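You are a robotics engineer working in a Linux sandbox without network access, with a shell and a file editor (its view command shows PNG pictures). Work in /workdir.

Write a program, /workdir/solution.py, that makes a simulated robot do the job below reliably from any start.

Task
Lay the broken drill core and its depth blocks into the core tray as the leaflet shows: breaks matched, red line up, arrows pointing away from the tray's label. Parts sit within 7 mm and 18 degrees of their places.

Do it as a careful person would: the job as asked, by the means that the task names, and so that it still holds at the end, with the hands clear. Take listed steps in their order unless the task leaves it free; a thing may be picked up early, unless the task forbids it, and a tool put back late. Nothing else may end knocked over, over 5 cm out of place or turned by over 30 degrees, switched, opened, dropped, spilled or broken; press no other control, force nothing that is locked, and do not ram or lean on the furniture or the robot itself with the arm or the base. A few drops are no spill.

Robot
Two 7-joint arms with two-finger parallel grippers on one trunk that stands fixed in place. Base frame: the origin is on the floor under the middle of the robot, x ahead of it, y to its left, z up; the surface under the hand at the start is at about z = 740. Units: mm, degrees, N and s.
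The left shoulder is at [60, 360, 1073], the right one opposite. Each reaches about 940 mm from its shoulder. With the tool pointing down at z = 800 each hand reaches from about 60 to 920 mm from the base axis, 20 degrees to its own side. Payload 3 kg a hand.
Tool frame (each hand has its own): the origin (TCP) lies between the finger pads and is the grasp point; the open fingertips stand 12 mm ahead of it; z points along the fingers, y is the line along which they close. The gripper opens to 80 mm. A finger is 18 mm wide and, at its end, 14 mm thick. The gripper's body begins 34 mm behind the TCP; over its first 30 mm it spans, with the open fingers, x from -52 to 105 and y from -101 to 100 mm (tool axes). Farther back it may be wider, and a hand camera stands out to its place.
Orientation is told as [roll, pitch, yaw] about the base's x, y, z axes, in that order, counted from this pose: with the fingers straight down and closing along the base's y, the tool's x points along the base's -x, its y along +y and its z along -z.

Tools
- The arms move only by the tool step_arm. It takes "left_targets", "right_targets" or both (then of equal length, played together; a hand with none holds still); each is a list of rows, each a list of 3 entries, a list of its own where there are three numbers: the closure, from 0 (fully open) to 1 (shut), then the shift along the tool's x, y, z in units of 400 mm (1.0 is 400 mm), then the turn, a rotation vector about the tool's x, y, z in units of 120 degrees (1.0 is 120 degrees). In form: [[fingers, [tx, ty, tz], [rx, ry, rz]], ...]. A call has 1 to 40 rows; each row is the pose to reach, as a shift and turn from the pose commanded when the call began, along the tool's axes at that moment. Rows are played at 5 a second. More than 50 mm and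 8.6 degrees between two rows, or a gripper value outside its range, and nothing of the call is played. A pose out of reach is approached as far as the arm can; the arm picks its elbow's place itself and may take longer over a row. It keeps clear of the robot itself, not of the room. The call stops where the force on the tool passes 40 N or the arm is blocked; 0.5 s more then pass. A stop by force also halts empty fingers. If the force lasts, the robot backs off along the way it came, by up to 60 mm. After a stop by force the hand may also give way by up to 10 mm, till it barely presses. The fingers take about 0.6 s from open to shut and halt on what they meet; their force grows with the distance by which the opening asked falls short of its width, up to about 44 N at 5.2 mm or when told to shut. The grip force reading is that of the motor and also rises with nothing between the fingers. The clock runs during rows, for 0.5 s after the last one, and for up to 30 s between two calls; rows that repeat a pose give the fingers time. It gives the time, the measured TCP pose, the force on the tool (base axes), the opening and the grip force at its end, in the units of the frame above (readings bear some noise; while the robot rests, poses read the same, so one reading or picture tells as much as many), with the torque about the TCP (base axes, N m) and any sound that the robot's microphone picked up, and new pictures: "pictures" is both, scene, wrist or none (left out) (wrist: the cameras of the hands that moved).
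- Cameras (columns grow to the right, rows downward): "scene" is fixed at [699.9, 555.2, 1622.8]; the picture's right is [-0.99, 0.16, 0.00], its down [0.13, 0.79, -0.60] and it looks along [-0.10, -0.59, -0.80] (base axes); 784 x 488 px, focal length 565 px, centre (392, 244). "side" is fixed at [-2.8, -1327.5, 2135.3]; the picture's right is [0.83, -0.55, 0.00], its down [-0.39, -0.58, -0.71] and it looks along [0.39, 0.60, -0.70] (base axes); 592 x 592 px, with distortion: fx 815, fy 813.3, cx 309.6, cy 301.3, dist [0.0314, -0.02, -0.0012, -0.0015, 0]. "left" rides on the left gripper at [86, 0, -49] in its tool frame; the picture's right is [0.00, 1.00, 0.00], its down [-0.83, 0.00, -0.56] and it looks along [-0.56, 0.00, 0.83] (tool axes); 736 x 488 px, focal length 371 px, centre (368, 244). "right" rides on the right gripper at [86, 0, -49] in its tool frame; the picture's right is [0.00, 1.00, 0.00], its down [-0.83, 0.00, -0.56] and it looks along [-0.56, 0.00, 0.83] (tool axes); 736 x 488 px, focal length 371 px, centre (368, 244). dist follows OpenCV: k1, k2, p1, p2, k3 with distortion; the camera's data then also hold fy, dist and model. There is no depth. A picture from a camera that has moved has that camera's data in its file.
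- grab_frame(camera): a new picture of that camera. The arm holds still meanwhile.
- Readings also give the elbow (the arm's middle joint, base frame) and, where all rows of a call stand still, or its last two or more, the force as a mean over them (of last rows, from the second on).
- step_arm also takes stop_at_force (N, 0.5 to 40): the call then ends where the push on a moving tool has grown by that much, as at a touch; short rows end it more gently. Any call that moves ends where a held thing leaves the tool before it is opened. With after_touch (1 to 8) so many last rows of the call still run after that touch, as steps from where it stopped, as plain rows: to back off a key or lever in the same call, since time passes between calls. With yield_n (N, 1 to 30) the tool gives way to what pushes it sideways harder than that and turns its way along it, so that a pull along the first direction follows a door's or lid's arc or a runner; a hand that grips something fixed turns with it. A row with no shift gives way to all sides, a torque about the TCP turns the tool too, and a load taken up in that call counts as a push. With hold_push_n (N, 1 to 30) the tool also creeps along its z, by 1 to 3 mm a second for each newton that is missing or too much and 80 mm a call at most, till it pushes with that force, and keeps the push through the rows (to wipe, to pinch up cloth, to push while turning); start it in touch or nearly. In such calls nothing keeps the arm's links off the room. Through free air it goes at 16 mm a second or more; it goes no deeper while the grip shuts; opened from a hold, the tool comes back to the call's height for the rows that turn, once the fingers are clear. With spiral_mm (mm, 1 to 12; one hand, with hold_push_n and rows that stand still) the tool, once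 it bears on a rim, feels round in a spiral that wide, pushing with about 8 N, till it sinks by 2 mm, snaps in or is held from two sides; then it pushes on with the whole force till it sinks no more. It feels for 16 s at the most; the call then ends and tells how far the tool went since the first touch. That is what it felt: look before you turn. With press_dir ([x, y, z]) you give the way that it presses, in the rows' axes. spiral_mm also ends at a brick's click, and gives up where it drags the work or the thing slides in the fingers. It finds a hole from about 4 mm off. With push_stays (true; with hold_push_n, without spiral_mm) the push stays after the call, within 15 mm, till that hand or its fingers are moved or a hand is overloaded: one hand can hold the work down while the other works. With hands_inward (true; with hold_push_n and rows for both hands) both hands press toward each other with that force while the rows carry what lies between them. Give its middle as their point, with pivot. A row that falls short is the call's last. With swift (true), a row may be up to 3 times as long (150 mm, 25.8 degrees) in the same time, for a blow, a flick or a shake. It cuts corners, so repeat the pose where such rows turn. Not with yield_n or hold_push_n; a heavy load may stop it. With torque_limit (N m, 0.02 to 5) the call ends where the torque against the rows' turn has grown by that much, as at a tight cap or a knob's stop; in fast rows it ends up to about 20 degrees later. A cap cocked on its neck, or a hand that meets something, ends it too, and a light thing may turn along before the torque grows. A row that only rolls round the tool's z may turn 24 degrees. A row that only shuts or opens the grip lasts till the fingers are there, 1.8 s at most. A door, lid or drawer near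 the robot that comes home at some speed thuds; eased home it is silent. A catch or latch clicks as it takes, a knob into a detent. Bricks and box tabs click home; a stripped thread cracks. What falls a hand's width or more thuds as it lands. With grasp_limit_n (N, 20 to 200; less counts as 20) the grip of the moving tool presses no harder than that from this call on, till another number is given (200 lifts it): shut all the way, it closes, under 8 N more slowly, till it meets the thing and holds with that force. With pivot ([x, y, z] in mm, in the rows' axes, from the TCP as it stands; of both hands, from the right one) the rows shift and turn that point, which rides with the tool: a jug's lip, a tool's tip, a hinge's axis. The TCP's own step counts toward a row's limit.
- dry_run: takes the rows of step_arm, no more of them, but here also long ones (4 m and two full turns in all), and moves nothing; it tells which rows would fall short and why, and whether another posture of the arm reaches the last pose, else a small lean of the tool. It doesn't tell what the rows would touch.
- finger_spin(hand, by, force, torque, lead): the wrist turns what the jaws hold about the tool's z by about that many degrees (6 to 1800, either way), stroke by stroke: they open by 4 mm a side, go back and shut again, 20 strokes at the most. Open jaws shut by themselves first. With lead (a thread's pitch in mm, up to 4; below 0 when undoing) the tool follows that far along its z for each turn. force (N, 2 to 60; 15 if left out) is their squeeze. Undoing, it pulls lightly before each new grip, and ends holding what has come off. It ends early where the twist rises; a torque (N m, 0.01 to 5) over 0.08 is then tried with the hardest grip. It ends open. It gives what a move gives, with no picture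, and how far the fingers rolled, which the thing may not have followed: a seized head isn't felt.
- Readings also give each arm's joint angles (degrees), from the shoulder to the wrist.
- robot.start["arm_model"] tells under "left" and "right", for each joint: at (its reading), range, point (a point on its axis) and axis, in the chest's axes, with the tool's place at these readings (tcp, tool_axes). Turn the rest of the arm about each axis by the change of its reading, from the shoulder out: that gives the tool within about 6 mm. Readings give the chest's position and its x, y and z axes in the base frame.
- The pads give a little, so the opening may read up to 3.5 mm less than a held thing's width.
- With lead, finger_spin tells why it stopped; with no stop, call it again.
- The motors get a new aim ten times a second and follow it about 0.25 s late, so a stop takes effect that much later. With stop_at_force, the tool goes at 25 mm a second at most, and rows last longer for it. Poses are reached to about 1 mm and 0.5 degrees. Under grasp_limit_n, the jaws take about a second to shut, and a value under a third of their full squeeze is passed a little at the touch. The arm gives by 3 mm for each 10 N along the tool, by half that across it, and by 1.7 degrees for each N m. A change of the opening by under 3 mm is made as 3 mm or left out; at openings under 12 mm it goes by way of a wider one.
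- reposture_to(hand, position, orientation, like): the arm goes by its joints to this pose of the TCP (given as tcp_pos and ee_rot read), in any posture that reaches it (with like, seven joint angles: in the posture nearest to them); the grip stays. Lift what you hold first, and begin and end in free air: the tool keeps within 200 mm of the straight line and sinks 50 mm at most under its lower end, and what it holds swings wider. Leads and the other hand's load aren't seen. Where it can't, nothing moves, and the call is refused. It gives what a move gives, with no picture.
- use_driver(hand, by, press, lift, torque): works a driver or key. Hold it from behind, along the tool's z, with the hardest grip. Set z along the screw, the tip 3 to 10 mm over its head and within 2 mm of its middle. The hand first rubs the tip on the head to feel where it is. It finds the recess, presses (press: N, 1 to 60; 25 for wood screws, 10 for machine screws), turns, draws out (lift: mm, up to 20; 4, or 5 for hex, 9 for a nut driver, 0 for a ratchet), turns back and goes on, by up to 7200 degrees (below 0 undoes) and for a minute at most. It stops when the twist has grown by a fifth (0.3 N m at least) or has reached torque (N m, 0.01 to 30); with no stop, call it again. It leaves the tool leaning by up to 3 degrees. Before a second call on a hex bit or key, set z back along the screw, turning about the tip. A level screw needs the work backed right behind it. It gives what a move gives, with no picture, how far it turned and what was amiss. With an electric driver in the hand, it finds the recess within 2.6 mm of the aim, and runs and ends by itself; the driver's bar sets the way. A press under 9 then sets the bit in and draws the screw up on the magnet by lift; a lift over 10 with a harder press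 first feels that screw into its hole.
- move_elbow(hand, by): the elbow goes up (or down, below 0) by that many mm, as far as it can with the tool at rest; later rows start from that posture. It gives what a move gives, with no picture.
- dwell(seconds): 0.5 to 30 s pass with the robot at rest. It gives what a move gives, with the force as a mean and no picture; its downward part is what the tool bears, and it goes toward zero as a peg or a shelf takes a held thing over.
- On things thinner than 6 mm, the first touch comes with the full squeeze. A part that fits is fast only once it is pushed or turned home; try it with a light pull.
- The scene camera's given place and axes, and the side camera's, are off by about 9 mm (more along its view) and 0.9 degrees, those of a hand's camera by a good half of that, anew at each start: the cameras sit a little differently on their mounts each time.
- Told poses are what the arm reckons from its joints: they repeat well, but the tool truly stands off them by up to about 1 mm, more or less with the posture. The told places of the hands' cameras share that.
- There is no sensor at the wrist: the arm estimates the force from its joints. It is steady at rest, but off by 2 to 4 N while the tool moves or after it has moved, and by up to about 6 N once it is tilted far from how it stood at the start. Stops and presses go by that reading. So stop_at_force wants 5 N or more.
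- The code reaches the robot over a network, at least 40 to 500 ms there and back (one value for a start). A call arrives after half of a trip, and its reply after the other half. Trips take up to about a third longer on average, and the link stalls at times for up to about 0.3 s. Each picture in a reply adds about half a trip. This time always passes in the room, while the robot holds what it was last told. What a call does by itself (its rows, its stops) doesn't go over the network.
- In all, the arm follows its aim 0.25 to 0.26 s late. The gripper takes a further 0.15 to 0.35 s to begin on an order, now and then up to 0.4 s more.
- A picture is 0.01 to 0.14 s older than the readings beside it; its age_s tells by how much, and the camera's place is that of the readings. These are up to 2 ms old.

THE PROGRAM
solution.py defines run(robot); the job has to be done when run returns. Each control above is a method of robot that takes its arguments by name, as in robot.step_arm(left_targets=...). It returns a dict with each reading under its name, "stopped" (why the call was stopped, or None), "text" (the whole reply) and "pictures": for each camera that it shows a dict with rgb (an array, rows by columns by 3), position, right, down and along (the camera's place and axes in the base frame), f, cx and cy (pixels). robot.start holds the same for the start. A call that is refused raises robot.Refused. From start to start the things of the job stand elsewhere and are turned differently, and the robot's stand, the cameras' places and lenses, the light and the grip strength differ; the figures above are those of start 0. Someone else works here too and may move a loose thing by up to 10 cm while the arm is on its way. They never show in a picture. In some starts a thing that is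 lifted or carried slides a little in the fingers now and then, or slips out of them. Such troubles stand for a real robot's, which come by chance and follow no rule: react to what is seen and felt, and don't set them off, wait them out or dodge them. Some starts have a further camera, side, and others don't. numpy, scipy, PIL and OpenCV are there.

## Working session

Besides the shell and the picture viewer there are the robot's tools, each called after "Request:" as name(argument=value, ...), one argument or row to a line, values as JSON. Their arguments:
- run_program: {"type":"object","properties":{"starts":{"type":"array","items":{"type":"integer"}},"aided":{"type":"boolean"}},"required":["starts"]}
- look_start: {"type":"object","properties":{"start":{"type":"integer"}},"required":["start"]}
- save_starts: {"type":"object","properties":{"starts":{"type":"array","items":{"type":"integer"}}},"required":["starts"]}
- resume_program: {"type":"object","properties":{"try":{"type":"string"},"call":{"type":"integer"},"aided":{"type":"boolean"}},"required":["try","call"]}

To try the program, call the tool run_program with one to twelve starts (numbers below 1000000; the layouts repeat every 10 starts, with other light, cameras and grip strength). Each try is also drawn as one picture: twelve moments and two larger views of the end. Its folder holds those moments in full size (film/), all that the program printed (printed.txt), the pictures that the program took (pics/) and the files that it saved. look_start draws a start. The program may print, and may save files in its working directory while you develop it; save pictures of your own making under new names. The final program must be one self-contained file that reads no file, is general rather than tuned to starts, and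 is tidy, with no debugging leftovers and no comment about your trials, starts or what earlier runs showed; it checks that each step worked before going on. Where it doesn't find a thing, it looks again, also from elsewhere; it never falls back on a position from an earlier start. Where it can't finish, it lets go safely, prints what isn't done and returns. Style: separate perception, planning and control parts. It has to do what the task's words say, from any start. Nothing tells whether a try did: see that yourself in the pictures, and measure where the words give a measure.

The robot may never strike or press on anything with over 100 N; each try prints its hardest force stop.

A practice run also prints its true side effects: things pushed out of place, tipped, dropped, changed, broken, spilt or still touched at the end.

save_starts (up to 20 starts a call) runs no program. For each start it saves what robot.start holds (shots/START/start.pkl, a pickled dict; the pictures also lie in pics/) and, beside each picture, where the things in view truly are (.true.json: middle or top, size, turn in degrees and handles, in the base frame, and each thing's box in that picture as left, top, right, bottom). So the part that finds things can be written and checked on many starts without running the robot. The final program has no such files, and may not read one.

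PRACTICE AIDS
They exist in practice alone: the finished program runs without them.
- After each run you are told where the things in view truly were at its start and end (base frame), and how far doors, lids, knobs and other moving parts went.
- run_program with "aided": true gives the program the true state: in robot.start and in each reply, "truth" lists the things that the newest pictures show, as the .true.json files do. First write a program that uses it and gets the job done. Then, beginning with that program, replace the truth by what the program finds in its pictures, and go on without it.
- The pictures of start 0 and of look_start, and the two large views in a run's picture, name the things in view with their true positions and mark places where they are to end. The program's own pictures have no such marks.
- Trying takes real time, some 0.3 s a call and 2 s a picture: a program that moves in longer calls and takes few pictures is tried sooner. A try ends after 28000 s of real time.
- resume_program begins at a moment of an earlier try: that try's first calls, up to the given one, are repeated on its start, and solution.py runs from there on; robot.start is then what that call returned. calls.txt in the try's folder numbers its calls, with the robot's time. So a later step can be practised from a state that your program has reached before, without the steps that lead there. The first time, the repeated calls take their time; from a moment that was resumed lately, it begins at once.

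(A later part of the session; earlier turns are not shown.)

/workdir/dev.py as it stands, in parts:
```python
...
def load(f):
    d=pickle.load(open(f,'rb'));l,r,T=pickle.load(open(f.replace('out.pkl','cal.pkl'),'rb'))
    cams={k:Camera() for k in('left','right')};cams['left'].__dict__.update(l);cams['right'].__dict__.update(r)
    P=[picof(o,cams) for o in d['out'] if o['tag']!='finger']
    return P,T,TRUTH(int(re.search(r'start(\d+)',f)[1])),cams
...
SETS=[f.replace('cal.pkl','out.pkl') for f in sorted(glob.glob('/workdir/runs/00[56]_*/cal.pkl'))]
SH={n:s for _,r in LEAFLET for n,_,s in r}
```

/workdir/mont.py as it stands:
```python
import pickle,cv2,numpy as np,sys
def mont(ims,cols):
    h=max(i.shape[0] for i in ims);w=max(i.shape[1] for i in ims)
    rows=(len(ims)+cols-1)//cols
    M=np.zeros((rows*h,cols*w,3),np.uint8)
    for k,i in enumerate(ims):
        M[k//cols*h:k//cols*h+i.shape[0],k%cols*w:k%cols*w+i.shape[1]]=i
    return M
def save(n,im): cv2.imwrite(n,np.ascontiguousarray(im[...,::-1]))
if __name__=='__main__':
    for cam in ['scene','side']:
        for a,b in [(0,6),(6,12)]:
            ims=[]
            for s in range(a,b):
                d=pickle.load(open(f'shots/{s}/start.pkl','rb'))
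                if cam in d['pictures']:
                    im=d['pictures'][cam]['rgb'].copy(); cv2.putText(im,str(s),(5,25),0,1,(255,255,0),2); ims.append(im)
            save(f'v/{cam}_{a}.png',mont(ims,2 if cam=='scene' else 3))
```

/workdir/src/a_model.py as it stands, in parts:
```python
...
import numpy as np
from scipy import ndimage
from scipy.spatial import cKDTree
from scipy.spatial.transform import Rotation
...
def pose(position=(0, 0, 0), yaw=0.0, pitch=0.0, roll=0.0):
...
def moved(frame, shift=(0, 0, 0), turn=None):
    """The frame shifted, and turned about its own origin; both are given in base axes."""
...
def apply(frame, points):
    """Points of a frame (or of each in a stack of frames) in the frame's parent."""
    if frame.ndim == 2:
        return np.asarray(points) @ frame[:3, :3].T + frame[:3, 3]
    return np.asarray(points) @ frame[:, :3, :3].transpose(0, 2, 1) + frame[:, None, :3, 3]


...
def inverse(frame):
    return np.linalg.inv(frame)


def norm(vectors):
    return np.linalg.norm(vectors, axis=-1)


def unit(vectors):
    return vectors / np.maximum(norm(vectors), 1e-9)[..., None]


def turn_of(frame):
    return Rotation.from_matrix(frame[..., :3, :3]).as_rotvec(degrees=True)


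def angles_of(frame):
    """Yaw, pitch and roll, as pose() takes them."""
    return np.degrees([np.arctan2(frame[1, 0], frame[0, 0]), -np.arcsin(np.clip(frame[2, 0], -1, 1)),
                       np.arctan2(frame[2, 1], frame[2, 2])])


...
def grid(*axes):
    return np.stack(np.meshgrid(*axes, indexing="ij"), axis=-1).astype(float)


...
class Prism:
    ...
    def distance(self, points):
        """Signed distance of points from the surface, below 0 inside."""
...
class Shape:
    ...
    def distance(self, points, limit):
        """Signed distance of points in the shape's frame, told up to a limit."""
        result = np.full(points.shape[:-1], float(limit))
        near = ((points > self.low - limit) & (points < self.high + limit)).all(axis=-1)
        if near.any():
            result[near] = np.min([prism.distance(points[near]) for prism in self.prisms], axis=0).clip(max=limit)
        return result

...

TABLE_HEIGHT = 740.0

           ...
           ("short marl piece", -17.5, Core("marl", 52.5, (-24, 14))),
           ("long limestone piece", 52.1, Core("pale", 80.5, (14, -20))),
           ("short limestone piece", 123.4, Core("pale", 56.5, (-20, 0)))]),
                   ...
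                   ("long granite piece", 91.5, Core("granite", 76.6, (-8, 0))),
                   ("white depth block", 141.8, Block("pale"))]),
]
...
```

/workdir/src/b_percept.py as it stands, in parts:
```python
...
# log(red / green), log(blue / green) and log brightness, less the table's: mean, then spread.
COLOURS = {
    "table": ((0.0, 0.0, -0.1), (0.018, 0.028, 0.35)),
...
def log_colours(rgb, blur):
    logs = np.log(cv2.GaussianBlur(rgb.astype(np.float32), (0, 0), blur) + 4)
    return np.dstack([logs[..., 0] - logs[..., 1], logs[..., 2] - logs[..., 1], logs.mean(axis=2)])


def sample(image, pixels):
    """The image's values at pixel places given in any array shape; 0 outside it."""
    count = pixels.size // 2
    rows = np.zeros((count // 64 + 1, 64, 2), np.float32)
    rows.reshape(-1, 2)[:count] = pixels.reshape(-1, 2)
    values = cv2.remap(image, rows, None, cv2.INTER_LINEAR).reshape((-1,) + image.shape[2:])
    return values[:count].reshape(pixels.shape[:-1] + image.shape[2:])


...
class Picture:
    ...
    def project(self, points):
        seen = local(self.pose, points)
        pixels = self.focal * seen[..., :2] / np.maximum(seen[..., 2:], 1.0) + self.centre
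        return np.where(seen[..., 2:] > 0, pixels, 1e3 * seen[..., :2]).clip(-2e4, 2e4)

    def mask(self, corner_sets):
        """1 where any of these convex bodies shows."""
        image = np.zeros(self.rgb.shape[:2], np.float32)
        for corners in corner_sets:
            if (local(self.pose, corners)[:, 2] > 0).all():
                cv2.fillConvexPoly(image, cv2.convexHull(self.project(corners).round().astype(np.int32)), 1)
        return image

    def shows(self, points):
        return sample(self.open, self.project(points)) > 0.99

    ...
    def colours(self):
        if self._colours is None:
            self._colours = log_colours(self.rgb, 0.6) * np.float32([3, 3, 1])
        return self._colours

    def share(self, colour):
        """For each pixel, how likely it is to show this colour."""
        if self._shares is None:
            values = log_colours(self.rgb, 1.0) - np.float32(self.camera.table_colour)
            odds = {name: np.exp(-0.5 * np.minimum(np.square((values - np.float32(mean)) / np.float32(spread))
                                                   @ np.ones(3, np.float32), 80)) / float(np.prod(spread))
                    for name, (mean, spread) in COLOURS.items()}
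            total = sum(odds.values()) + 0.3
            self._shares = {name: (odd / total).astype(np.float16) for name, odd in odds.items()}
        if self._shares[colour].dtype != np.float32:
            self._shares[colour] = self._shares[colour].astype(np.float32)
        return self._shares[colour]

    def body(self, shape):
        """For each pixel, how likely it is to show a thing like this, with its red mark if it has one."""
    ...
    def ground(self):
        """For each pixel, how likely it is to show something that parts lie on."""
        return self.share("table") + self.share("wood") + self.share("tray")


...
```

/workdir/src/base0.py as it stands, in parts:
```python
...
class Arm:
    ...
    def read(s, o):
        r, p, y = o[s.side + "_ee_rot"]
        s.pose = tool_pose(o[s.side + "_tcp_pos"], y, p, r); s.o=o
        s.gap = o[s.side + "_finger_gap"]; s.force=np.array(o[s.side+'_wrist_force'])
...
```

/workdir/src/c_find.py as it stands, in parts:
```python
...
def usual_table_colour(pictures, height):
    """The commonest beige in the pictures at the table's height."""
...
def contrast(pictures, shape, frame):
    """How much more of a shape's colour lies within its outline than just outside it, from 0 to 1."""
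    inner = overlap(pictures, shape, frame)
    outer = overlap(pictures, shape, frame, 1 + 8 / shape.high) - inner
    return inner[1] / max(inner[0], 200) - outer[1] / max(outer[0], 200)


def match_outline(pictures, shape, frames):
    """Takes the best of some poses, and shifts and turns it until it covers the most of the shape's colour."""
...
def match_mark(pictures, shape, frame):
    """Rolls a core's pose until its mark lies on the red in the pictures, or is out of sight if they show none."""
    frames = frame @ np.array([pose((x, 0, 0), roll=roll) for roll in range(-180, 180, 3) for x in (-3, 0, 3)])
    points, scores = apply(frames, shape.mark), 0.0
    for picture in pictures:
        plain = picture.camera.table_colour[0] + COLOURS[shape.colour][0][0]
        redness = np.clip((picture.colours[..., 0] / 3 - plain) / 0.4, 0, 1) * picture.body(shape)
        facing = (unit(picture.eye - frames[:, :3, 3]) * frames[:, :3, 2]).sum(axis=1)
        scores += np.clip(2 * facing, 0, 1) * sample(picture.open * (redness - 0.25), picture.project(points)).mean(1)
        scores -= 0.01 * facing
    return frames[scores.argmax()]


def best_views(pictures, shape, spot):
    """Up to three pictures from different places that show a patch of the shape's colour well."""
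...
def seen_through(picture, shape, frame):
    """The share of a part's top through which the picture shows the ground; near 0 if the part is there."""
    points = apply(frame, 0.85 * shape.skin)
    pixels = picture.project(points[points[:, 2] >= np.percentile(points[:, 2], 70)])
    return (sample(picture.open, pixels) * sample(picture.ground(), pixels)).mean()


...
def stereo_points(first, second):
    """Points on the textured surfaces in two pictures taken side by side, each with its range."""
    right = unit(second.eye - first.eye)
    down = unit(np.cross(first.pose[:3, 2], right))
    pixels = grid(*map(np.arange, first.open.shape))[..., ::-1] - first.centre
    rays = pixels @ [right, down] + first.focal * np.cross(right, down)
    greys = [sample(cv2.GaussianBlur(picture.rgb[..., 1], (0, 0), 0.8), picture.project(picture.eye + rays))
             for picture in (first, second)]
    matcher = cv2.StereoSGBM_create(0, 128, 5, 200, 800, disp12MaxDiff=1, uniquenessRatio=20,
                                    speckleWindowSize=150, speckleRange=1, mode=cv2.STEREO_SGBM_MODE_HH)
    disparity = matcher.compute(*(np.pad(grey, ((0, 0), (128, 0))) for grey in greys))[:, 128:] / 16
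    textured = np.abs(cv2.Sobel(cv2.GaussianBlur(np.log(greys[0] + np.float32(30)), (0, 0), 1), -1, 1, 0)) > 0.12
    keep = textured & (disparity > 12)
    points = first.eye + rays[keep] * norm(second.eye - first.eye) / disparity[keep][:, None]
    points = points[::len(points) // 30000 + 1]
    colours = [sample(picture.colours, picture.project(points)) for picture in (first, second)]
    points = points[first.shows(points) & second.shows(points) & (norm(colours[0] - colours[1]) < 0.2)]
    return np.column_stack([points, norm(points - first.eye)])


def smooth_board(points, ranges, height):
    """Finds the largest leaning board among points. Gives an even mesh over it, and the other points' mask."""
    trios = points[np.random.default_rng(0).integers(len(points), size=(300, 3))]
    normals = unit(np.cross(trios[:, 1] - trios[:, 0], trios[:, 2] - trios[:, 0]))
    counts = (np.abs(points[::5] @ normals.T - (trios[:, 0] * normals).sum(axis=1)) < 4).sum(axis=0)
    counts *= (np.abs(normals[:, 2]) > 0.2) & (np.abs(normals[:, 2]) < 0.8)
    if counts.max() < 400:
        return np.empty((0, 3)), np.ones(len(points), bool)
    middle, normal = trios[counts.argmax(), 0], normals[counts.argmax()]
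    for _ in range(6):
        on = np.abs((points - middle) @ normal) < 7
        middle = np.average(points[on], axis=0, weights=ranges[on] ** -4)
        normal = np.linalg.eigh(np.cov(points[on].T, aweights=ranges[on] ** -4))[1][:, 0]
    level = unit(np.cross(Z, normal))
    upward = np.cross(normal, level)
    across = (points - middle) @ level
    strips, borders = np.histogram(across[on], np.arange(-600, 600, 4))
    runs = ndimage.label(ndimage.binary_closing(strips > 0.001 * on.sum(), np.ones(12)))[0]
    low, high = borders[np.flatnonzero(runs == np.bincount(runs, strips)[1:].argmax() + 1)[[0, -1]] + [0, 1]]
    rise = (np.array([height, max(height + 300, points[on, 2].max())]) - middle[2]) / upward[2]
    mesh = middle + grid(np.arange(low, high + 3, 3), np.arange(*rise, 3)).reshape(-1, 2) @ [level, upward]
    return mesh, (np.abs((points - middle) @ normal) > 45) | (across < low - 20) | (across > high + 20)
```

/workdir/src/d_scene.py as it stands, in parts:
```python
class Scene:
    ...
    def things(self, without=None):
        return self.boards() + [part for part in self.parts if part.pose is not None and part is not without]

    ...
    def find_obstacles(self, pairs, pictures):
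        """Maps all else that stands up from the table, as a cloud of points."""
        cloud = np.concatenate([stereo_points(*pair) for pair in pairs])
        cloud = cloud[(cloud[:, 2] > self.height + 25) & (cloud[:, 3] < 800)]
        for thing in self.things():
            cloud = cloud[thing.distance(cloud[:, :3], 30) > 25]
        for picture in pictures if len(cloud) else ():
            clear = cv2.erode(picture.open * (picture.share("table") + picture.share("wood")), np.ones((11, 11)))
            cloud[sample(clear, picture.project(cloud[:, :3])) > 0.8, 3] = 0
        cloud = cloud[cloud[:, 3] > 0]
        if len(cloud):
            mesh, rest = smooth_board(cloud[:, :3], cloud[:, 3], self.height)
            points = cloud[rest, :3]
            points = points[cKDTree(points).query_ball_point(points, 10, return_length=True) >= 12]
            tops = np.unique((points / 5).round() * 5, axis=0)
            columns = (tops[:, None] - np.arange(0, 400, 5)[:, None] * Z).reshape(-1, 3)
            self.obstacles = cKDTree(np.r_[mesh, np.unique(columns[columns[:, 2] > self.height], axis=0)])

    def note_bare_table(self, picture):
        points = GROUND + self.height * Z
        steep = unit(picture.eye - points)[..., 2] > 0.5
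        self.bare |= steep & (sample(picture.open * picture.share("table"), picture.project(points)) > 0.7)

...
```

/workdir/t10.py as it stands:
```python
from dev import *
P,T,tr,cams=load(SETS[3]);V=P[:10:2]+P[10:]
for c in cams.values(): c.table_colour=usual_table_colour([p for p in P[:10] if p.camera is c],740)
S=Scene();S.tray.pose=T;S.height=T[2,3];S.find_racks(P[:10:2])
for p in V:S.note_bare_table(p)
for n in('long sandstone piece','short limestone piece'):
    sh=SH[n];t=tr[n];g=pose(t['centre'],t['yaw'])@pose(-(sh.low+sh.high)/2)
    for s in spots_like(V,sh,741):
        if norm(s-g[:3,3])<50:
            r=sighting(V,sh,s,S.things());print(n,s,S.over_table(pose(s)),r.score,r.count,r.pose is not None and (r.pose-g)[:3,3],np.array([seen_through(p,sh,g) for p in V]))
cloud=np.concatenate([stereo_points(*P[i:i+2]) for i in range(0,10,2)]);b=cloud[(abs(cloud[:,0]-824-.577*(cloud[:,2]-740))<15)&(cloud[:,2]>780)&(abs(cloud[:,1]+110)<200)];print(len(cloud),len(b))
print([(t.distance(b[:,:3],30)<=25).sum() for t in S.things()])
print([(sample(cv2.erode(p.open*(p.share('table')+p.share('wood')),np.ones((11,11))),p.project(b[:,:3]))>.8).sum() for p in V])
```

```bash
cd /workdir && python - <<'E'
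s=open('src/c_find.py').read()
s=s.replace("points = apply(frame, 0.85 * shape.skin)","points = apply(frame, 0.75 * shape.skin)")
s=s.replace("    return (sample(picture.open, pixels) * sample(picture.ground(), pixels)).mean()\n","    shown, ground, own = (sample(image, pixels) for image in (picture.open, picture.ground(), picture.body(shape)))\n    return (shown * np.minimum(ground, 1 - own)).mean()\n")
open('src/c_find.py','w').write(s)
E
cat >> t10.py <<'E'
sh=SH['short limestone piece'];s=np.array([860.,368,761]);views=best_views(V,sh,s);print([P.index(v) for v in views])
m=match_outline(views,sh,[pose(s,y) for y in range(0,360,20)]);print((m-g)[:3,3],angles_of(m),contrast(views,sh,m),contrast(views,sh,g))
print(np.percentile(b[:,3],[0,1,50,99]));c=cloud[(cloud[:,2]>765)&(cloud[:,3]<800)];print(len(c),np.percentile(c[:,3],[0,1,5,50]))
for i in range(0,10,2):
    c=stereo_points(*P[i:i+2]);b=c[(abs(c[:,0]-824-.577*(c[:,2]-740))<25)&(c[:,2]>780)&(abs(c[:,1]+110)<200)]
    if len(b)>9: print(i,len(b),np.percentile(b[:,0]-824-.577*(b[:,2]-740),[10,50,90]),turn_of(inverse(P[i].pose)@P[i+1].pose))
d=pickle.load(open(SETS[3],'rb'));print({k:v for k,v in d['out'][0]['pictures']['left'].items() if k!='rgb'})
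save('v/a.png',mont([x for v in views for x in (v.rgb[150:450,200:650],np.dstack([v.body(sh)*255]*3).clip(0,255).astype(np.uint8)[150:450,200:650])],2))
E
python t10.py
```

```text
long sandstone piece [ 708. -464.  761.] True 0.8235708057224175 482 [-0.37  0.84  2.24] [0.   0.   0.02 0.03 0.03 0.   0.   0.   0.   0.   0.   0.02 0.   0.   0.01]
long sandstone piece [ 704. -516.  761.] True 0.8231696251755777 482 [-0.37  0.84  2.25] [0.   0.   0.02 0.03 0.03 0.   0.   0.   0.   0.   0.   0.02 0.   0.   0.01]
short limestone piece [860. 368. 761.] True 0.0 0 False [0.08 0.1  0.06 0.   0.   0.01 0.05 0.   0.   0.06 0.   0.   0.   0.   0.  ]
94007 9562
[np.int64(0), np.int64(0), np.int64(0), np.int64(0)]
[np.int64(0), np.int64(0), np.int64(0), np.int64(0), np.int64(0), np.int64(5), np.int64(0), np.int64(0), np.int64(0), np.int64(5), np.int64(5), np.int64(0), np.int64(0), np.int64(0), np.int64(0)]
[14, 2, 0]
[ 30.61  12.84 -13.48] [100.   0.   0.] 0.4606149873922887 0.4543260254535615
[487.61 489.7  521.12 659.74]
42421 [296.45 305.06 315.26 486.99]
0 2865 [-5.36 -0.48  5.13] [-0.06  0.11 -0.47]
2 1542 [-11.9   -6.58  -2.44] [-0.02 -0.26  0.34]
4 4773 [-18.94 -14.28  -9.39] [-0.03  0.01 -0.1 ]
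6 1918 [-12.39  -6.76  -2.58] [-0.04 -0.06 -0.14]
8 668 [-9.86 -4.32 -0.95] [ 0.01  0.01 -0.01]
{'position': array([ 427.9,   89.9, 1060.8]), 'right': array([0.01, 1.  , 0.  ]), 'down': array([ 0.76, -0.01,  0.64]), 'along': array([ 0.64, -0.  , -0.76]), 'f': 370.6, 'cx': 368.0, 'cy': 244.0, 'age_s': 0.081}
```

View /workdir/v/a.png

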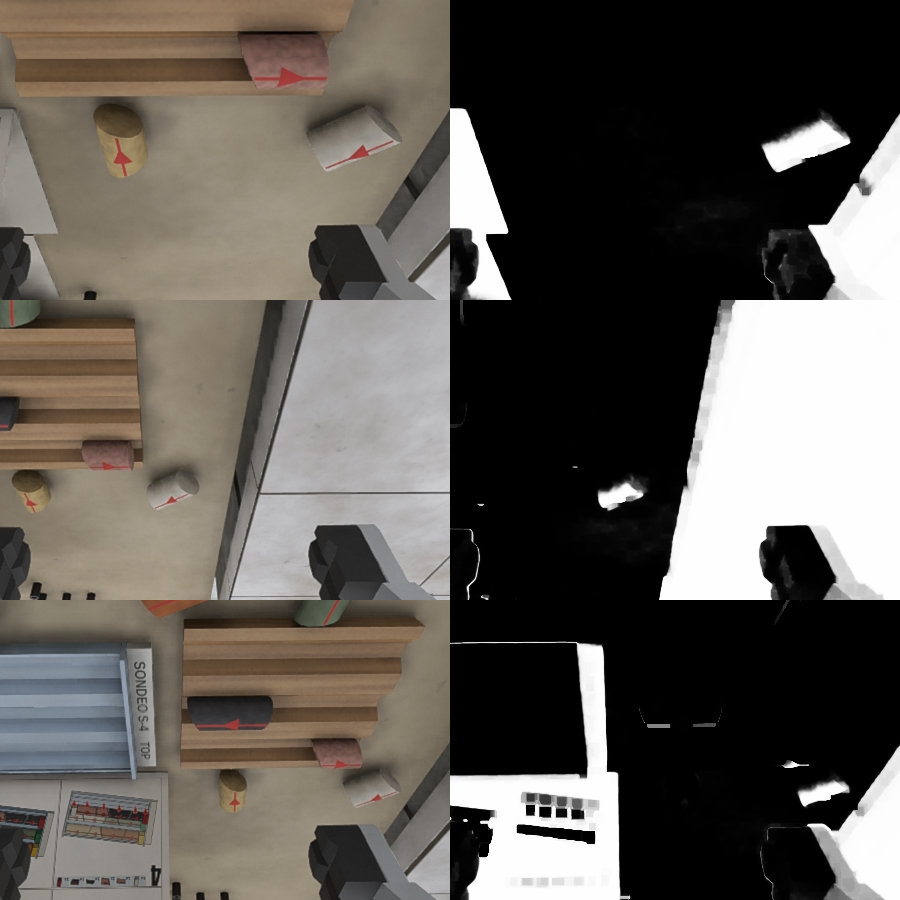

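```bash
cd /workdir && cat > t10.py <<'E'
from dev import *
out=[]
for k,f in enumerate(SETS):
    P,T,tr,cams=load(f);V=P[:10:2]+P[10:]
    for c in cams.values(): c.table_colour=usual_table_colour([p for p in P[:10] if p.camera is c],740)
    for n in('short limestone piece','long limestone piece','white depth block'):
        s=np.array(tr[n]['centre']);p=best_views(V,SH[n],s)[0];L=log_colours(p.rgb,1)-p.camera.table_colour;w=int(65*371/norm(p.eye-s));c=p.project(s[None])[0].astype(int)
        b=cv2.applyColorMap(np.clip((L[...,1]-L[...,0]+.05)/.25*255,0,255).astype(np.uint8),cv2.COLORMAP_TURBO)[...,::-1]
        for im in(p.rgb,b): out.append(cv2.resize(np.pad(im,((w,w),(w,w),(0,0)))[c[1]:c[1]+2*w,c[0]:c[0]+2*w],(170,170)))
M=mont(out,6);bar=cv2.applyColorMap(np.tile(np.linspace(0,255,M.shape[1]),(20,1)).astype(np.uint8),cv2.COLORMAP_TURBO)[...,::-1].copy()
for v in np.arange(0,.2,.05): cv2.putText(bar,'|%.2f'%v,(int((v+.05)*4*M.shape[1]),15),0,.5,(0,0,0))
save('v/a.png',np.r_[M,bar]);print(pickle.load(open(f,'rb'))['out'][0]['pictures']['left']['down'].tolist())
E
python t10.py
```

```text
[0.7637, -0.0028, 0.6455]
```

View /workdir/v/a.png

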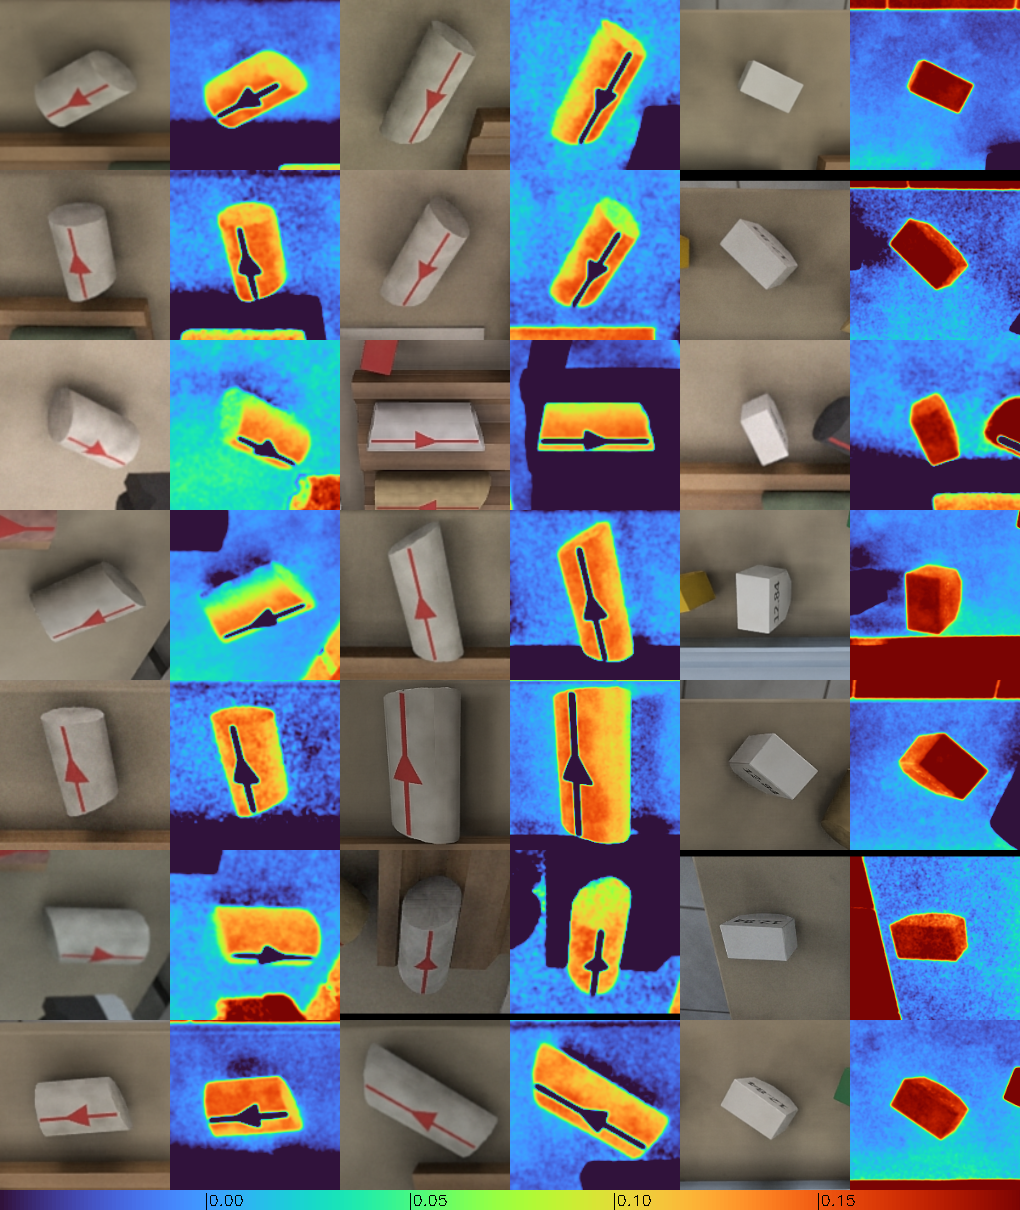

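```bash
cd /workdir && python - <<'E'
s=open('src/b_percept.py').read()
a=s.index('COLOURS = {');b=s.index('}\n',a)
s=s[:a]+'''# Things that take on their surroundings' tint in shade have a second entry for that.
COLOURS = {
    "table": [((-0.003, 0.005, 0.05), (0.018, 0.026, 0.25)), ((0.008, -0.015, -0.55), (0.017, 0.024, 0.3))],
    "pale": [((-0.052, 0.097, 0.2), (0.02, 0.028, 0.3)), ((-0.036, 0.066, -0.4), (0.02, 0.028, 0.25))],
    "tray": [((-0.166, 0.24, 0.15), (0.022, 0.028, 0.28)), ((-0.155, 0.235, -0.5), (0.03, 0.04, 0.3))],
    "wood": [((0.135, -0.105, -0.2), (0.032, 0.042, 0.3)), ((0.2, -0.18, -0.85), (0.05, 0.06, 0.35))],
    "laterite": [((0.41, -0.27, -0.45), (0.05, 0.07, 0.33))],
    "sandstone": [((0.077, -0.185, -0.12), (0.022, 0.032, 0.33))],
    "marl": [((-0.168, -0.04, -0.38), (0.03, 0.04, 0.35))],
    "basalt": [((-0.063, 0.178, -0.75), (0.028, 0.033, 0.3))],
    "granite": [((0.2, 0.06, -0.2), (0.04, 0.035, 0.33))],
    "yellow": [((0.125, -1.03, -0.2), (0.05, 0.25, 0.35))],
    "green": [((-0.65, -0.235, -0.55), (0.16, 0.07, 0.35))],
    "red": [((0.85, 0.06, -0.45), (0.17, 0.1, 0.35))],
'''+s[b:]
a=s.index('            odds = {name');b=s.index('            total = sum(odds')
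s=s[:a]+'''            odds = {name: sum(likelihood(values, *entry) for entry in entries) for name, entries in COLOURS.items()}
'''+s[b:]
s=s.replace('''def sample(image''','''def likelihood(values, mean, spread):
    squares = np.square((values - np.float32(mean)) / np.float32(spread)) @ np.ones(3, np.float32)
    return np.exp(-0.5 * np.minimum(squares, 80)) / float(np.prod(spread))


def sample(image''')
open('src/b_percept.py','w').write(s)
s=open('src/c_find.py').read()
s=s.replace("COLOURS[shape.colour][0][0]","COLOURS[shape.colour][0][0][0]")
a=s.index('def smooth_board')
s=s[:a]+'''def smooth_board(points, ranges, height):
    """Finds the largest leaning board among points. Gives an even mesh over it, and the other points' mask."""
    trios = points[np.random.default_rng(0).integers(len(points), size=(1000, 3))]
    normals = unit(np.cross(trios[:, 1] - trios[:, 0], trios[:, 2] - trios[:, 0]))
    some = points[::len(points) // 3000 + 1]
    shares = (np.abs(some @ normals.T - (trios[:, 0] * normals).sum(axis=1)) < 5).mean(axis=0)
    shares *= (np.abs(normals[:, 2]) > 0.2) & (np.abs(normals[:, 2]) < 0.8) & (trios[..., 2].min(axis=1) > height + 60)
    if shares.max() * len(points) < 2000:
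        return np.empty((0, 3)), np.ones(len(points), bool)
    middle, normal = trios[shares.argmax(), 0], normals[shares.argmax()]
    for _ in range(6):
        level = unit(np.cross(Z, normal))
        off, across = np.abs((points - middle) @ normal), points @ level
        strips, borders = np.histogram(across[off < 10], np.arange(-1500, 1500, 4))
        runs = ndimage.label(ndimage.binary_closing(strips > 0.001 * strips.sum(), np.ones(12)))[0]
        low, high = borders[np.flatnonzero(runs == np.bincount(runs, strips)[1:].argmax() + 1)[[0, -1]] + [0, 1]]
        weights = (off < 7) * (across > low) * (across < high) * (200 / np.maximum(ranges, 200)) ** 4
        middle = np.average(points, axis=0, weights=weights)
        normal = np.linalg.eigh(np.cov(points.T, aweights=weights))[1][:, 0]
    upward = unit(np.cross(normal, level))
    rise = sorted((np.array([height, height + 300]) - middle[2]) / upward[2])
    mesh = grid(np.arange(low, high + 3, 3) - middle @ level, np.arange(*rise, 3)).reshape(-1, 2)
    return middle + mesh @ [level, upward], (off > 45) | (across < low - 20) | (across > high + 20)
'''
open('src/c_find.py','w').write(s)
E
(python t9.py 0 > o0.txt 2>&1 & python t9.py 1 > o1.txt 2>&1; wait; cat o0.txt o1.txt); python -c "
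from mont import *
save('v/a.png',mont([cv2.imread(f'v/b{i}.png')[...,::-1] for i in (0,1)],2))"
```

```text
1 True [760. -60. 740.] [765.01 -59.37 740.4 ] -90.0 [[-15.0, -307.9], [-4.9, 326.0]] board [184.89   0.08   0.7 ] -246.0 -148.0 32862 t 9 22 2
5 True [ 712. -256.  740.] [ 715.3  -259.93  740.73] -90.1 [[-15.0, 328.1], [-14.9, -308.3]] board [134.62   0.01   0.7 ] -224.0 204.0 27753 t 8 20 2
    long basalt piece [ 0.14 -0.37  0.24] [ 0.23  0.12 22.76]
Traceback (most recent call last):
  File "/workdir/t9.py", line 11, in <module>
    print(s,ok,g[:3,3],T[:3,3],angles_of(T)[0].round(1),[(r.pose-T)[:2,3].round(1).tolist() for r in S.racks],'board',c,m[:,1].min().round(),m[:,1].max().round(),len(O),'t %.0f %.0f %.0f'%(t1-t0,t2-t1,time.time()-t2))
                                                                                                                        ~~~~~~~~~~^^
ValueError: zero-size array to reduction operation minimum which has no identity
Traceback (most recent call last):
  File "/workdir/t9.py", line 11, in <module>
    print(s,ok,g[:3,3],T[:3,3],angles_of(T)[0].round(1),[(r.pose-T)[:2,3].round(1).tolist() for r in S.racks],'board',c,m[:,1].min().round(),m[:,1].max().round(),len(O),'t %.0f %.0f %.0f'%(t1-t0,t2-t1,time.time()-t2))
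                                                                                                                        ~~~~~~~~~~^^
ValueError: zero-size array to reduction operation minimum which has no identity[ WARN:0@0.006] global loadsave.cpp:275 findDecoder imread_('v/b0.png'): can't open/read file: check file path/integrity
Traceback (most recent call last):
  File "<string>", line 3, in <module>
    save('v/a.png',mont([cv2.imread(f'v/b{i}.png')[...,::-1] for i in (0,1)],2))
                         ~~~~~~~~~~~~~~~~~~~~~~~~~^^^^^^^^^^
TypeError: 'NoneType' object is not subscriptable
```

View /workdir/v/a.png

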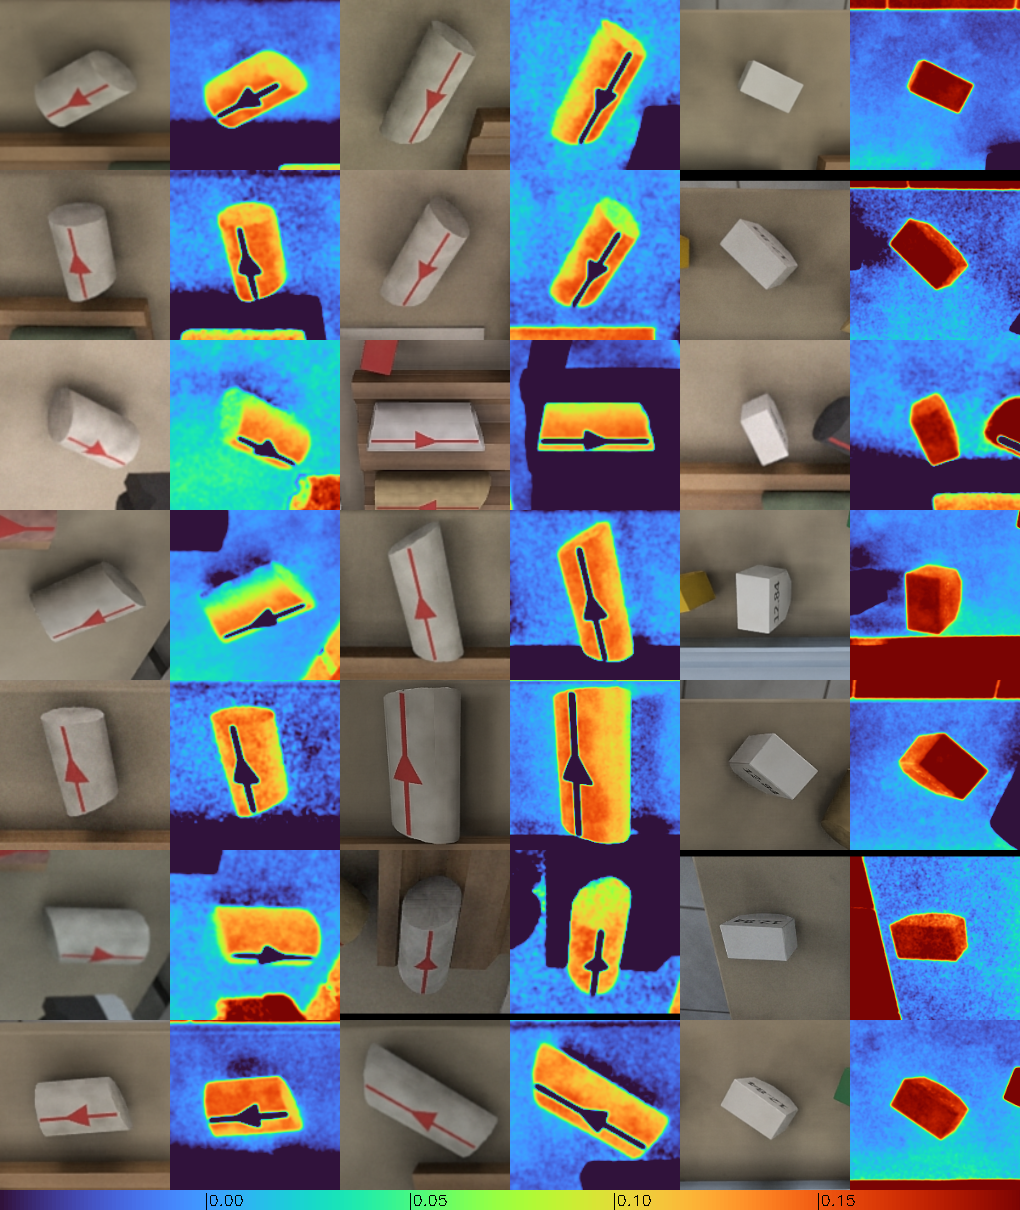

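```bash
cd /workdir && python - <<'E'
s=open('src/c_find.py').read()
s=s.replace('''    """Points on the textured surfaces in two pictures taken side by side, each with its range."""''','''    """Points on the textured surfaces in two pictures taken side by side."""''')
a=s.index('    points = points[first.shows(points) & second')
s=s[:a]+'''    return points[first.shows(points) & second.shows(points) & (norm(colours[0] - colours[1]) < 0.2)]


def vacant(pictures, points):
    """Which points are in free air for sure, as a picture shows the table or a rack through them."""
    result = np.zeros(points.shape[:-1], bool)
    for picture in pictures:
        ground = cv2.erode(picture.open * (picture.share("table") + picture.share("wood")), np.ones((7, 7)))
        result |= sample(ground, picture.project(points)) > 0.8
    return result


def leaning_plane(points):
    """A frame on the leaning plane that holds the most points, with x level and y up the slope; or None."""
    if len(points) < 500:
        return None
    points = points[::len(points) // 3000 + 1]
    trios = points[np.random.default_rng(0).integers(len(points), size=(1000, 3))]
    normals = unit(np.cross(trios[:, 1] - trios[:, 0], trios[:, 2] - trios[:, 0]))
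    on = np.abs(points @ normals.T - (trios[:, 0] * normals).sum(axis=1)) < 8
    on &= np.abs(np.abs(normals[:, 2]) - 0.5) < 0.3
    points = points[on[:, on.sum(axis=0).argmax()]]
    if len(points) < 300:
        return None
    normal = np.linalg.eigh(np.cov(points.T))[1][:, 0]
    normal *= np.sign(normal[2])
    return pose(points.mean(axis=0), np.degrees(np.arctan2(normal[0], -normal[1])), 0, np.degrees(np.arccos(normal[2])))


def board_mesh(pictures, guess, height):
    """Moves a plane until all pictures agree about the print on it, and gives a mesh over that board."""
    def plane(step):
        return guess @ pose((0, 0, step[0]), 0, step[1] / 2, step[2])

    def discord(step, blur):
        pixels = [picture.project(apply(plane(step), patch)) for picture in pictures]
        shown = np.array([cv2.erode(sample(picture.open, at), np.ones((9, 9))) for picture, at in zip(pictures, pixels)])
        prints = [sample(grey, at) for grey, at in zip(greys, pixels)]
        detail = shown * [cv2.GaussianBlur(face, (0, 0), blur) - cv2.GaussianBlur(face, (0, 0), 3 * blur)
                          for face in prints]
        return -np.square(detail.sum(axis=0)).sum() / (np.square(detail).sum() + 1e-6)

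    patch = grid(np.arange(-150, 150, 2.0), np.arange(-90, 50, 2.0), [0])[:, :, 0]
    greys, step = [picture.colours[..., 2].copy() for picture in pictures], np.zeros(3)
    for blur in (3.0, 1.0):
        step = optimize.minimize(discord, step, (blur,), "Nelder-Mead", options=dict(
            initial_simplex=step + 2 * blur * np.r_[np.zeros((1, 3)), -np.eye(3)], xatol=0.2, fatol=0.01)).x
    frame = plane(step)
    rise = (np.array([height, height + LEAFLET_HEIGHT]) - frame[2, 3]) / frame[2, 1]
    mesh = apply(frame, grid(np.arange(-450, 450, 3), np.arange(*rise, 3), [0])[:, :, 0])
    runs = ndimage.label(vacant(pictures, mesh[:, 8:40]).mean(axis=1) < 0.6)[0]
    return mesh[runs == max(runs[len(runs) // 2], 1)]
'''
s=s.replace("keep = textured & (disparity > 12)","keep = textured & (800 * disparity > first.focal * norm(second.eye - first.eye))")
open('src/c_find.py','w').write(s)
s=open('src/a_model.py').read()
s=s.replace("TABLE_HEIGHT = 740.0","TABLE_HEIGHT, LEAFLET_HEIGHT = 740.0, 290.0").replace("from scipy import ndimage\n","from scipy import ndimage, optimize\n")
open('src/a_model.py','w').write(s)
s=open('src/d_scene.py').read()
a=s.index('        cloud = cloud[(cloud[:, 2]');b=s.index('    def note_bare')
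s=s[:a]+'''        cloud = cloud[(cloud[:, 2] > self.height + 25) & ~vacant(pictures, cloud)]
        for thing in self.things():
            cloud = cloud[thing.distance(cloud, 35) > 30]
        guess = leaning_plane(cloud[cloud[:, 2] > self.height + 65])
        mesh = np.empty((0, 3)) if guess is None else board_mesh(pictures, guess, self.height).reshape(-1, 3)
        cloud = cloud[cKDTree(mesh).query(cloud, distance_upper_bound=46)[0] > 45]
        cloud = cloud[cKDTree(cloud).query_ball_point(cloud, 10, return_length=True) >= 12]
        columns = (np.unique((cloud / 5).round() * 5, axis=0)[:, None] - np.arange(0, 400, 5)[:, None] * Z).reshape(-1, 3)
        self.obstacles = cKDTree(np.r_[mesh, np.unique(columns[columns[:, 2] > self.height], axis=0)])

'''+s[b:]
open('src/d_scene.py','w').write(s)
E
(python t9.py 0 > o0.txt 2>&1 & python t9.py 1 > o1.txt 2>&1; wait; cat o0.txt o1.txt); python -c "
from mont import *
save('v/a.png',mont([cv2.imread(f'v/b{i}.png')[...,::-1] for i in (0,1)],2))"
```

```text
1 True [760. -60. 740.] [765.01 -59.37 740.4 ] -90.0 [[-15.0, -307.9], [-4.9, 326.0]] board [154.97  -0.     0.56] -227.0 204.0 43515 t 10 21 4
5 True [ 712. -256.  740.] [ 715.3  -259.93  740.73] -90.1 [[-15.0, 328.1], [-14.9, -308.3]] board [155.32   0.     0.59] -224.0 204.0 28550 t 10 28 5
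    long basalt piece [ 0.14 -0.37  0.24] [ 0.23  0.12 22.76]
26 True [ 712. -152.  740.] [ 714.85 -159.53  740.01] -90.1 [[-14.9, 327.7], [-15.0, -307.7]] board [83.89 -0.24  0.18] -264.0 133.0 32381 t 10 27 4
    short laterite piece [ 1.52 -1.34 -2.06] [0.03 0.07 1.67]
29 True [716. -56. 740.] [715.12 -59.4  740.84] -89.9 [[-15.5, 327.8], [-14.5, -307.8]] board [155.66   0.     0.58] -236.0 207.0 43383 t 9 22 4
    long basalt piece [ 0.21  1.1  -0.9 ] [ 1.64  0.78 91.67]
3 True [ 764. -152.  740.] [ 765.21 -160.02  740.05] -89.8 [[-15.6, 328.4], [-14.1, -307.9]] board [130.1    0.07   0.2 ] -377.0 288.0 36244 t 10 23 7
22 True [ 712. -112.  740.] [ 715.21 -109.83  741.56] -90.1 [[-14.8, 327.7], [-15.3, -307.4]] board [155.6    0.     0.59] -242.0 206.0 36486 t 10 30 4
27 True [ 708. -156.  740.] [ 714.99 -159.39  740.43] -89.9 [[-15.3, 328.1], [-14.9, -307.8]] board [155.08  -0.     0.57] -231.0 230.0 29333 t 10 26 5
```

```bash
cd /workdir && cat > t10.py <<'E'
from dev import *
out=[]
for k in(1,4):
    P,T,tr,cams=load(SETS[k]);V=P[:10:2]+P[10:]
    for c in cams.values(): c.table_colour=usual_table_colour([p for p in P[:10] if p.camera is c],740)
    im=np.zeros((330,500,3),np.uint8)
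    for i,col in zip(range(0,10,2),((255,0,0),(0,255,0),(80,80,255),(255,255,0),(255,0,255))):
        c=stereo_points(*P[i:i+2]);c=c[(c[:,2]>790)&(abs(c[:,1]-T[1,3])<250)];v=vacant(V,c);print(len(c),v.sum(),[vacant([p],c).sum().item() for p in V]);c=c[~v]
        im[(1060-c[:,2]).astype(int).clip(0,329),(c[:,0]-600).astype(int).clip(0,499)]=col
    cv2.line(im,(int(T[0,3])+109-600,320),(int(T[0,3])+109+173-600,20),(255,255,255));out.append(im)
save('v/c.png',mont(out,2))
E
python t10.py
```

```text
1485 15 [0, 0, 0, 8, 0, 14, 0, 0, 0, 3, 0, 0, 0, 0, 0]
872 21 [0, 0, 0, 0, 0, 10, 0, 0, 1, 17, 1, 0, 0, 0, 0]
3589 34 [6, 1, 1, 0, 0, 26, 0, 0, 1, 10, 7, 0, 0, 0, 0]
1867 29 [17, 0, 2, 0, 0, 10, 1, 0, 0, 0, 7, 0, 0, 0, 0]
567 0 [0, 0, 0, 0, 0, 0, 0, 0, 0, 0, 0, 0, 0, 0, 0]
2535 22 [0, 0, 2, 17, 0, 4, 2, 0, 0, 1, 0, 0, 0, 2, 0]
2288 132 [4, 0, 38, 66, 0, 49, 36, 0, 0, 10, 3, 0, 0, 0, 0]
4365 26 [0, 4, 0, 0, 0, 15, 0, 0, 0, 17, 5, 0, 0, 1, 0]
2430 10 [7, 0, 6, 0, 0, 6, 0, 0, 0, 4, 2, 0, 0, 0, 0]
931 77 [0, 0, 0, 0, 77, 0, 0, 0, 0, 0, 0, 0, 0, 0, 0]
```

View /workdir/v/c.png

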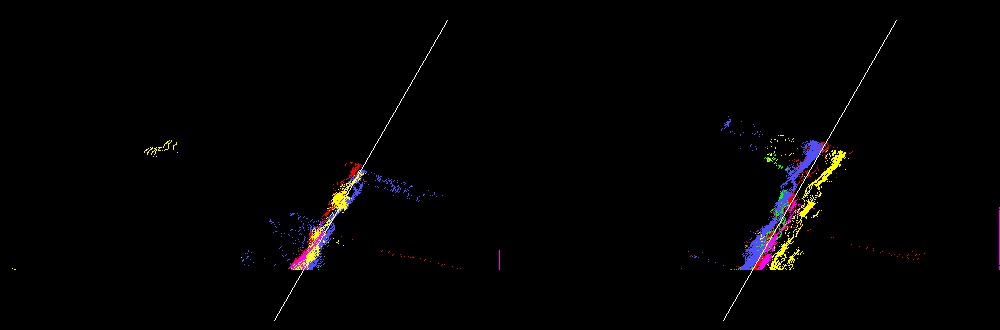

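```bash
cd /workdir && python - <<'E'
s=open('src/c_find.py').read()
a=s.index('def leaning_plane');b=s.index('def board_mesh')
s=s[:a]+'''def leaflet_guess(points):
    """A frame on the plane of the leaflet's slope that holds the most points, with y up the slope; or None."""
    frames = np.array([pose(yaw=yaw, roll=LEAFLET_SLOPE) for yaw in range(-150, -29, 2)])
    depths = frames[:, :3, 2] @ points.T
    counts = ndimage.gaussian_filter1d([np.histogram(row, 600, (-1500, 1500))[0] * 1.0 for row in depths], 2.5)
    turn, step = np.unravel_index(counts.argmax(), counts.shape)
    on = np.abs(depths[turn] - (5 * step - 1500)) < 20
    return moved(frames[turn], np.median(points[on], axis=0)) if on.sum() > 1500 else None


'''+s[b:]
s=s.replace('''    greys, step = [picture.colours[..., 2].copy() for picture in pictures], np.zeros(3)
    for blur in (3.0, 1.0):''','''    greys = [picture.colours[..., 2].copy() for picture in pictures]
    step = min(grid(np.arange(-28, 29, 4), np.arange(-16, 17, 4), [0]).reshape(-1, 3), key=lambda at: discord(at, 3.0))
    for blur in (2.0, 1.0):''')
s=s.replace('''    return points[first.shows(points) & second.shows(points) & (norm(colours[0] - colours[1]) < 0.2)]''','''    shown = [sample(cv2.erode(picture.open, np.ones((25, 25))), picture.project(points)) for picture in (first, second)]
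    return points[(np.minimum(*shown) > 0.99) & (norm(colours[0] - colours[1]) < 0.2)]''')
open('src/c_find.py','w').write(s)
s=open('src/a_model.py').read()
s=s.replace("TABLE_HEIGHT, LEAFLET_HEIGHT = 740.0, 290.0","TABLE_HEIGHT, LEAFLET_HEIGHT, LEAFLET_SLOPE = 740.0, 290.0, 60.0")
open('src/a_model.py','w').write(s)
E
(python t9.py 0 > o0.txt 2>&1 & python t9.py 1 > o1.txt 2>&1; wait; cat o0.txt o1.txt); python -c "
from mont import *
save('v/a.png',cv2.resize(mont([cv2.imread(f'v/b{i}.png')[...,::-1] for i in (0,1)],2),None,fx=.8,fy=.8,interpolation=3))"
```

```text
Traceback (most recent call last):
  File "/workdir/t9.py", line 9, in <module>
    S.find_racks(P[:10:2]);t1=time.time();S.find_parts(V);t2=time.time();S.find_obstacles([P[i:i+2] for i in range(0,10,2)],V)
                                                                         ~~~~~~~~~~~~~~~~^^^^^^^^^^^^^^^^^^^^^^^^^^^^^^^^^^^^^
  File "/workdir/src/d_scene.py", line 68, in find_obstacles
    guess = leaning_plane(cloud[cloud[:, 2] > self.height + 65])
            ^^^^^^^^^^^^^
NameError: name 'leaning_plane' is not defined
Traceback (most recent call last):
  File "/workdir/t9.py", line 9, in <module>
    S.find_racks(P[:10:2]);t1=time.time();S.find_parts(V);t2=time.time();S.find_obstacles([P[i:i+2] for i in range(0,10,2)],V)
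                                                                         ~~~~~~~~~~~~~~~~^^^^^^^^^^^^^^^^^^^^^^^^^^^^^^^^^^^^^
  File "/workdir/src/d_scene.py", line 68, in find_obstacles
    guess = leaning_plane(cloud[cloud[:, 2] > self.height + 65])
            ^^^^^^^^^^^^^
NameError: name 'leaning_plane' is not defined
```

```bash
cd /workdir && sed -i 's/leaning_plane/leaflet_guess/' src/d_scene.py && (python t9.py 0 > o0.txt 2>&1 & python t9.py 1 > o1.txt 2>&1; wait; cat o0.txt o1.txt); python -c "
from mont import *
save('v/a.png',cv2.resize(mont([cv2.imread(f'v/b{i}.png')[...,::-1] for i in (0,1)],2),None,fx=.8,fy=.8,interpolation=3))"
```

```text
1 True [760. -60. 740.] [765.01 -59.37 740.4 ] -90.0 [[-15.0, -307.9], [-4.9, 326.0]] board [155.48   0.     0.58] -226.0 202.0 41022 t 11 28 6
5 True [ 712. -256.  740.] [ 715.3  -259.93  740.73] -90.1 [[-15.0, 328.1], [-14.9, -308.3]] board [155.11   0.     0.58] -225.0 203.0 25235 t 10 26 7
    long basalt piece [ 0.14 -0.37  0.24] [ 0.23  0.12 22.76]
26 True [ 712. -152.  740.] [ 714.85 -159.53  740.01] -90.1 [[-14.9, 327.7], [-15.0, -307.7]] board [92.47 -0.51  0.82] -237.0 124.0 34448 t 11 28 7
    short laterite piece [ 1.52 -1.34 -2.06] [0.03 0.07 1.67]
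29 True [716. -56. 740.] [715.12 -59.4  740.84] -89.9 [[-15.5, 327.8], [-14.5, -307.8]] board [154.47  -0.     0.56] -238.0 207.0 40187 t 9 23 5
    long basalt piece [ 0.21  1.1  -0.9 ] [ 1.64  0.78 91.67]
3 True [ 764. -152.  740.] [ 765.21 -160.02  740.05] -89.8 [[-15.6, 328.4], [-14.1, -307.9]] board [130.03   0.03  -0.18] -255.0 258.0 28820 t 11 24 6
22 True [ 712. -112.  740.] [ 715.21 -109.83  741.56] -90.1 [[-14.8, 327.7], [-15.3, -307.4]] board [155.21   0.     0.58] -232.0 205.0 34658 t 10 23 6
27 True [ 708. -156.  740.] [ 714.99 -159.39  740.43] -89.9 [[-15.3, 328.1], [-14.9, -307.8]] board [154.92  -0.     0.56] -222.0 204.0 27541 t 10 26 6
```

```bash
cd /workdir && python - <<'E'
s=open('src/c_find.py').read()
a=s.index('        pixels = [picture.project(apply(plane(step)');b=s.index('    patch = grid')
s=s[:a]+'''        details = []
        for picture, grey in zip(pictures, greys):
            pixels = picture.project(apply(plane(step), patch))
            slopes = cv2.Sobel(cv2.GaussianBlur(sample(grey, pixels), (0, 0), blur), -1, 0, 1)
            details.append(np.tanh(3 * blur * slopes) * cv2.erode(sample(picture.open, pixels), np.ones((9, 9))))
        return -np.square(sum(details)).sum() / (np.square(details).sum() + 1e-6)

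'''+s[b:]
open('src/c_find.py','w').write(s)
E
cat > t10.py <<'E'
from dev import *
for k in(1,4):
    P,T,tr,cams=load(SETS[k]);V=P[:10:2]+P[10:]
    for c in cams.values(): c.table_colour=usual_table_colour([p for p in P[:10] if p.camera is c],740)
    c=np.concatenate([stereo_points(*P[i:i+2]) for i in range(0,10,2)]);c=c[(c[:,2]>805)&~vacant(V,c)]
    g=leaflet_guess(c);print(len(c),(g-T)[:3,3],angles_of(g))
    m=board_mesh(V,g,740).reshape(-1,3)-T[:3,3];print(np.linalg.lstsq(np.c_[np.ones(len(m)),m[:,1],m[:,2]-80],m[:,0])[0],m[:,1].min(),m[:,1].max())
E
python t10.py
```

```text
5788 [168.05  10.95 106.61] [-90.   0.  60.]
[156.04  -0.01   0.59] -223.05150084853747 202.9625718762792
9223 [171.37 -26.55 114.36] [-88.   0.  60.]
[154.95  -0.     0.57] -223.70520066047555 205.04028124837674
```

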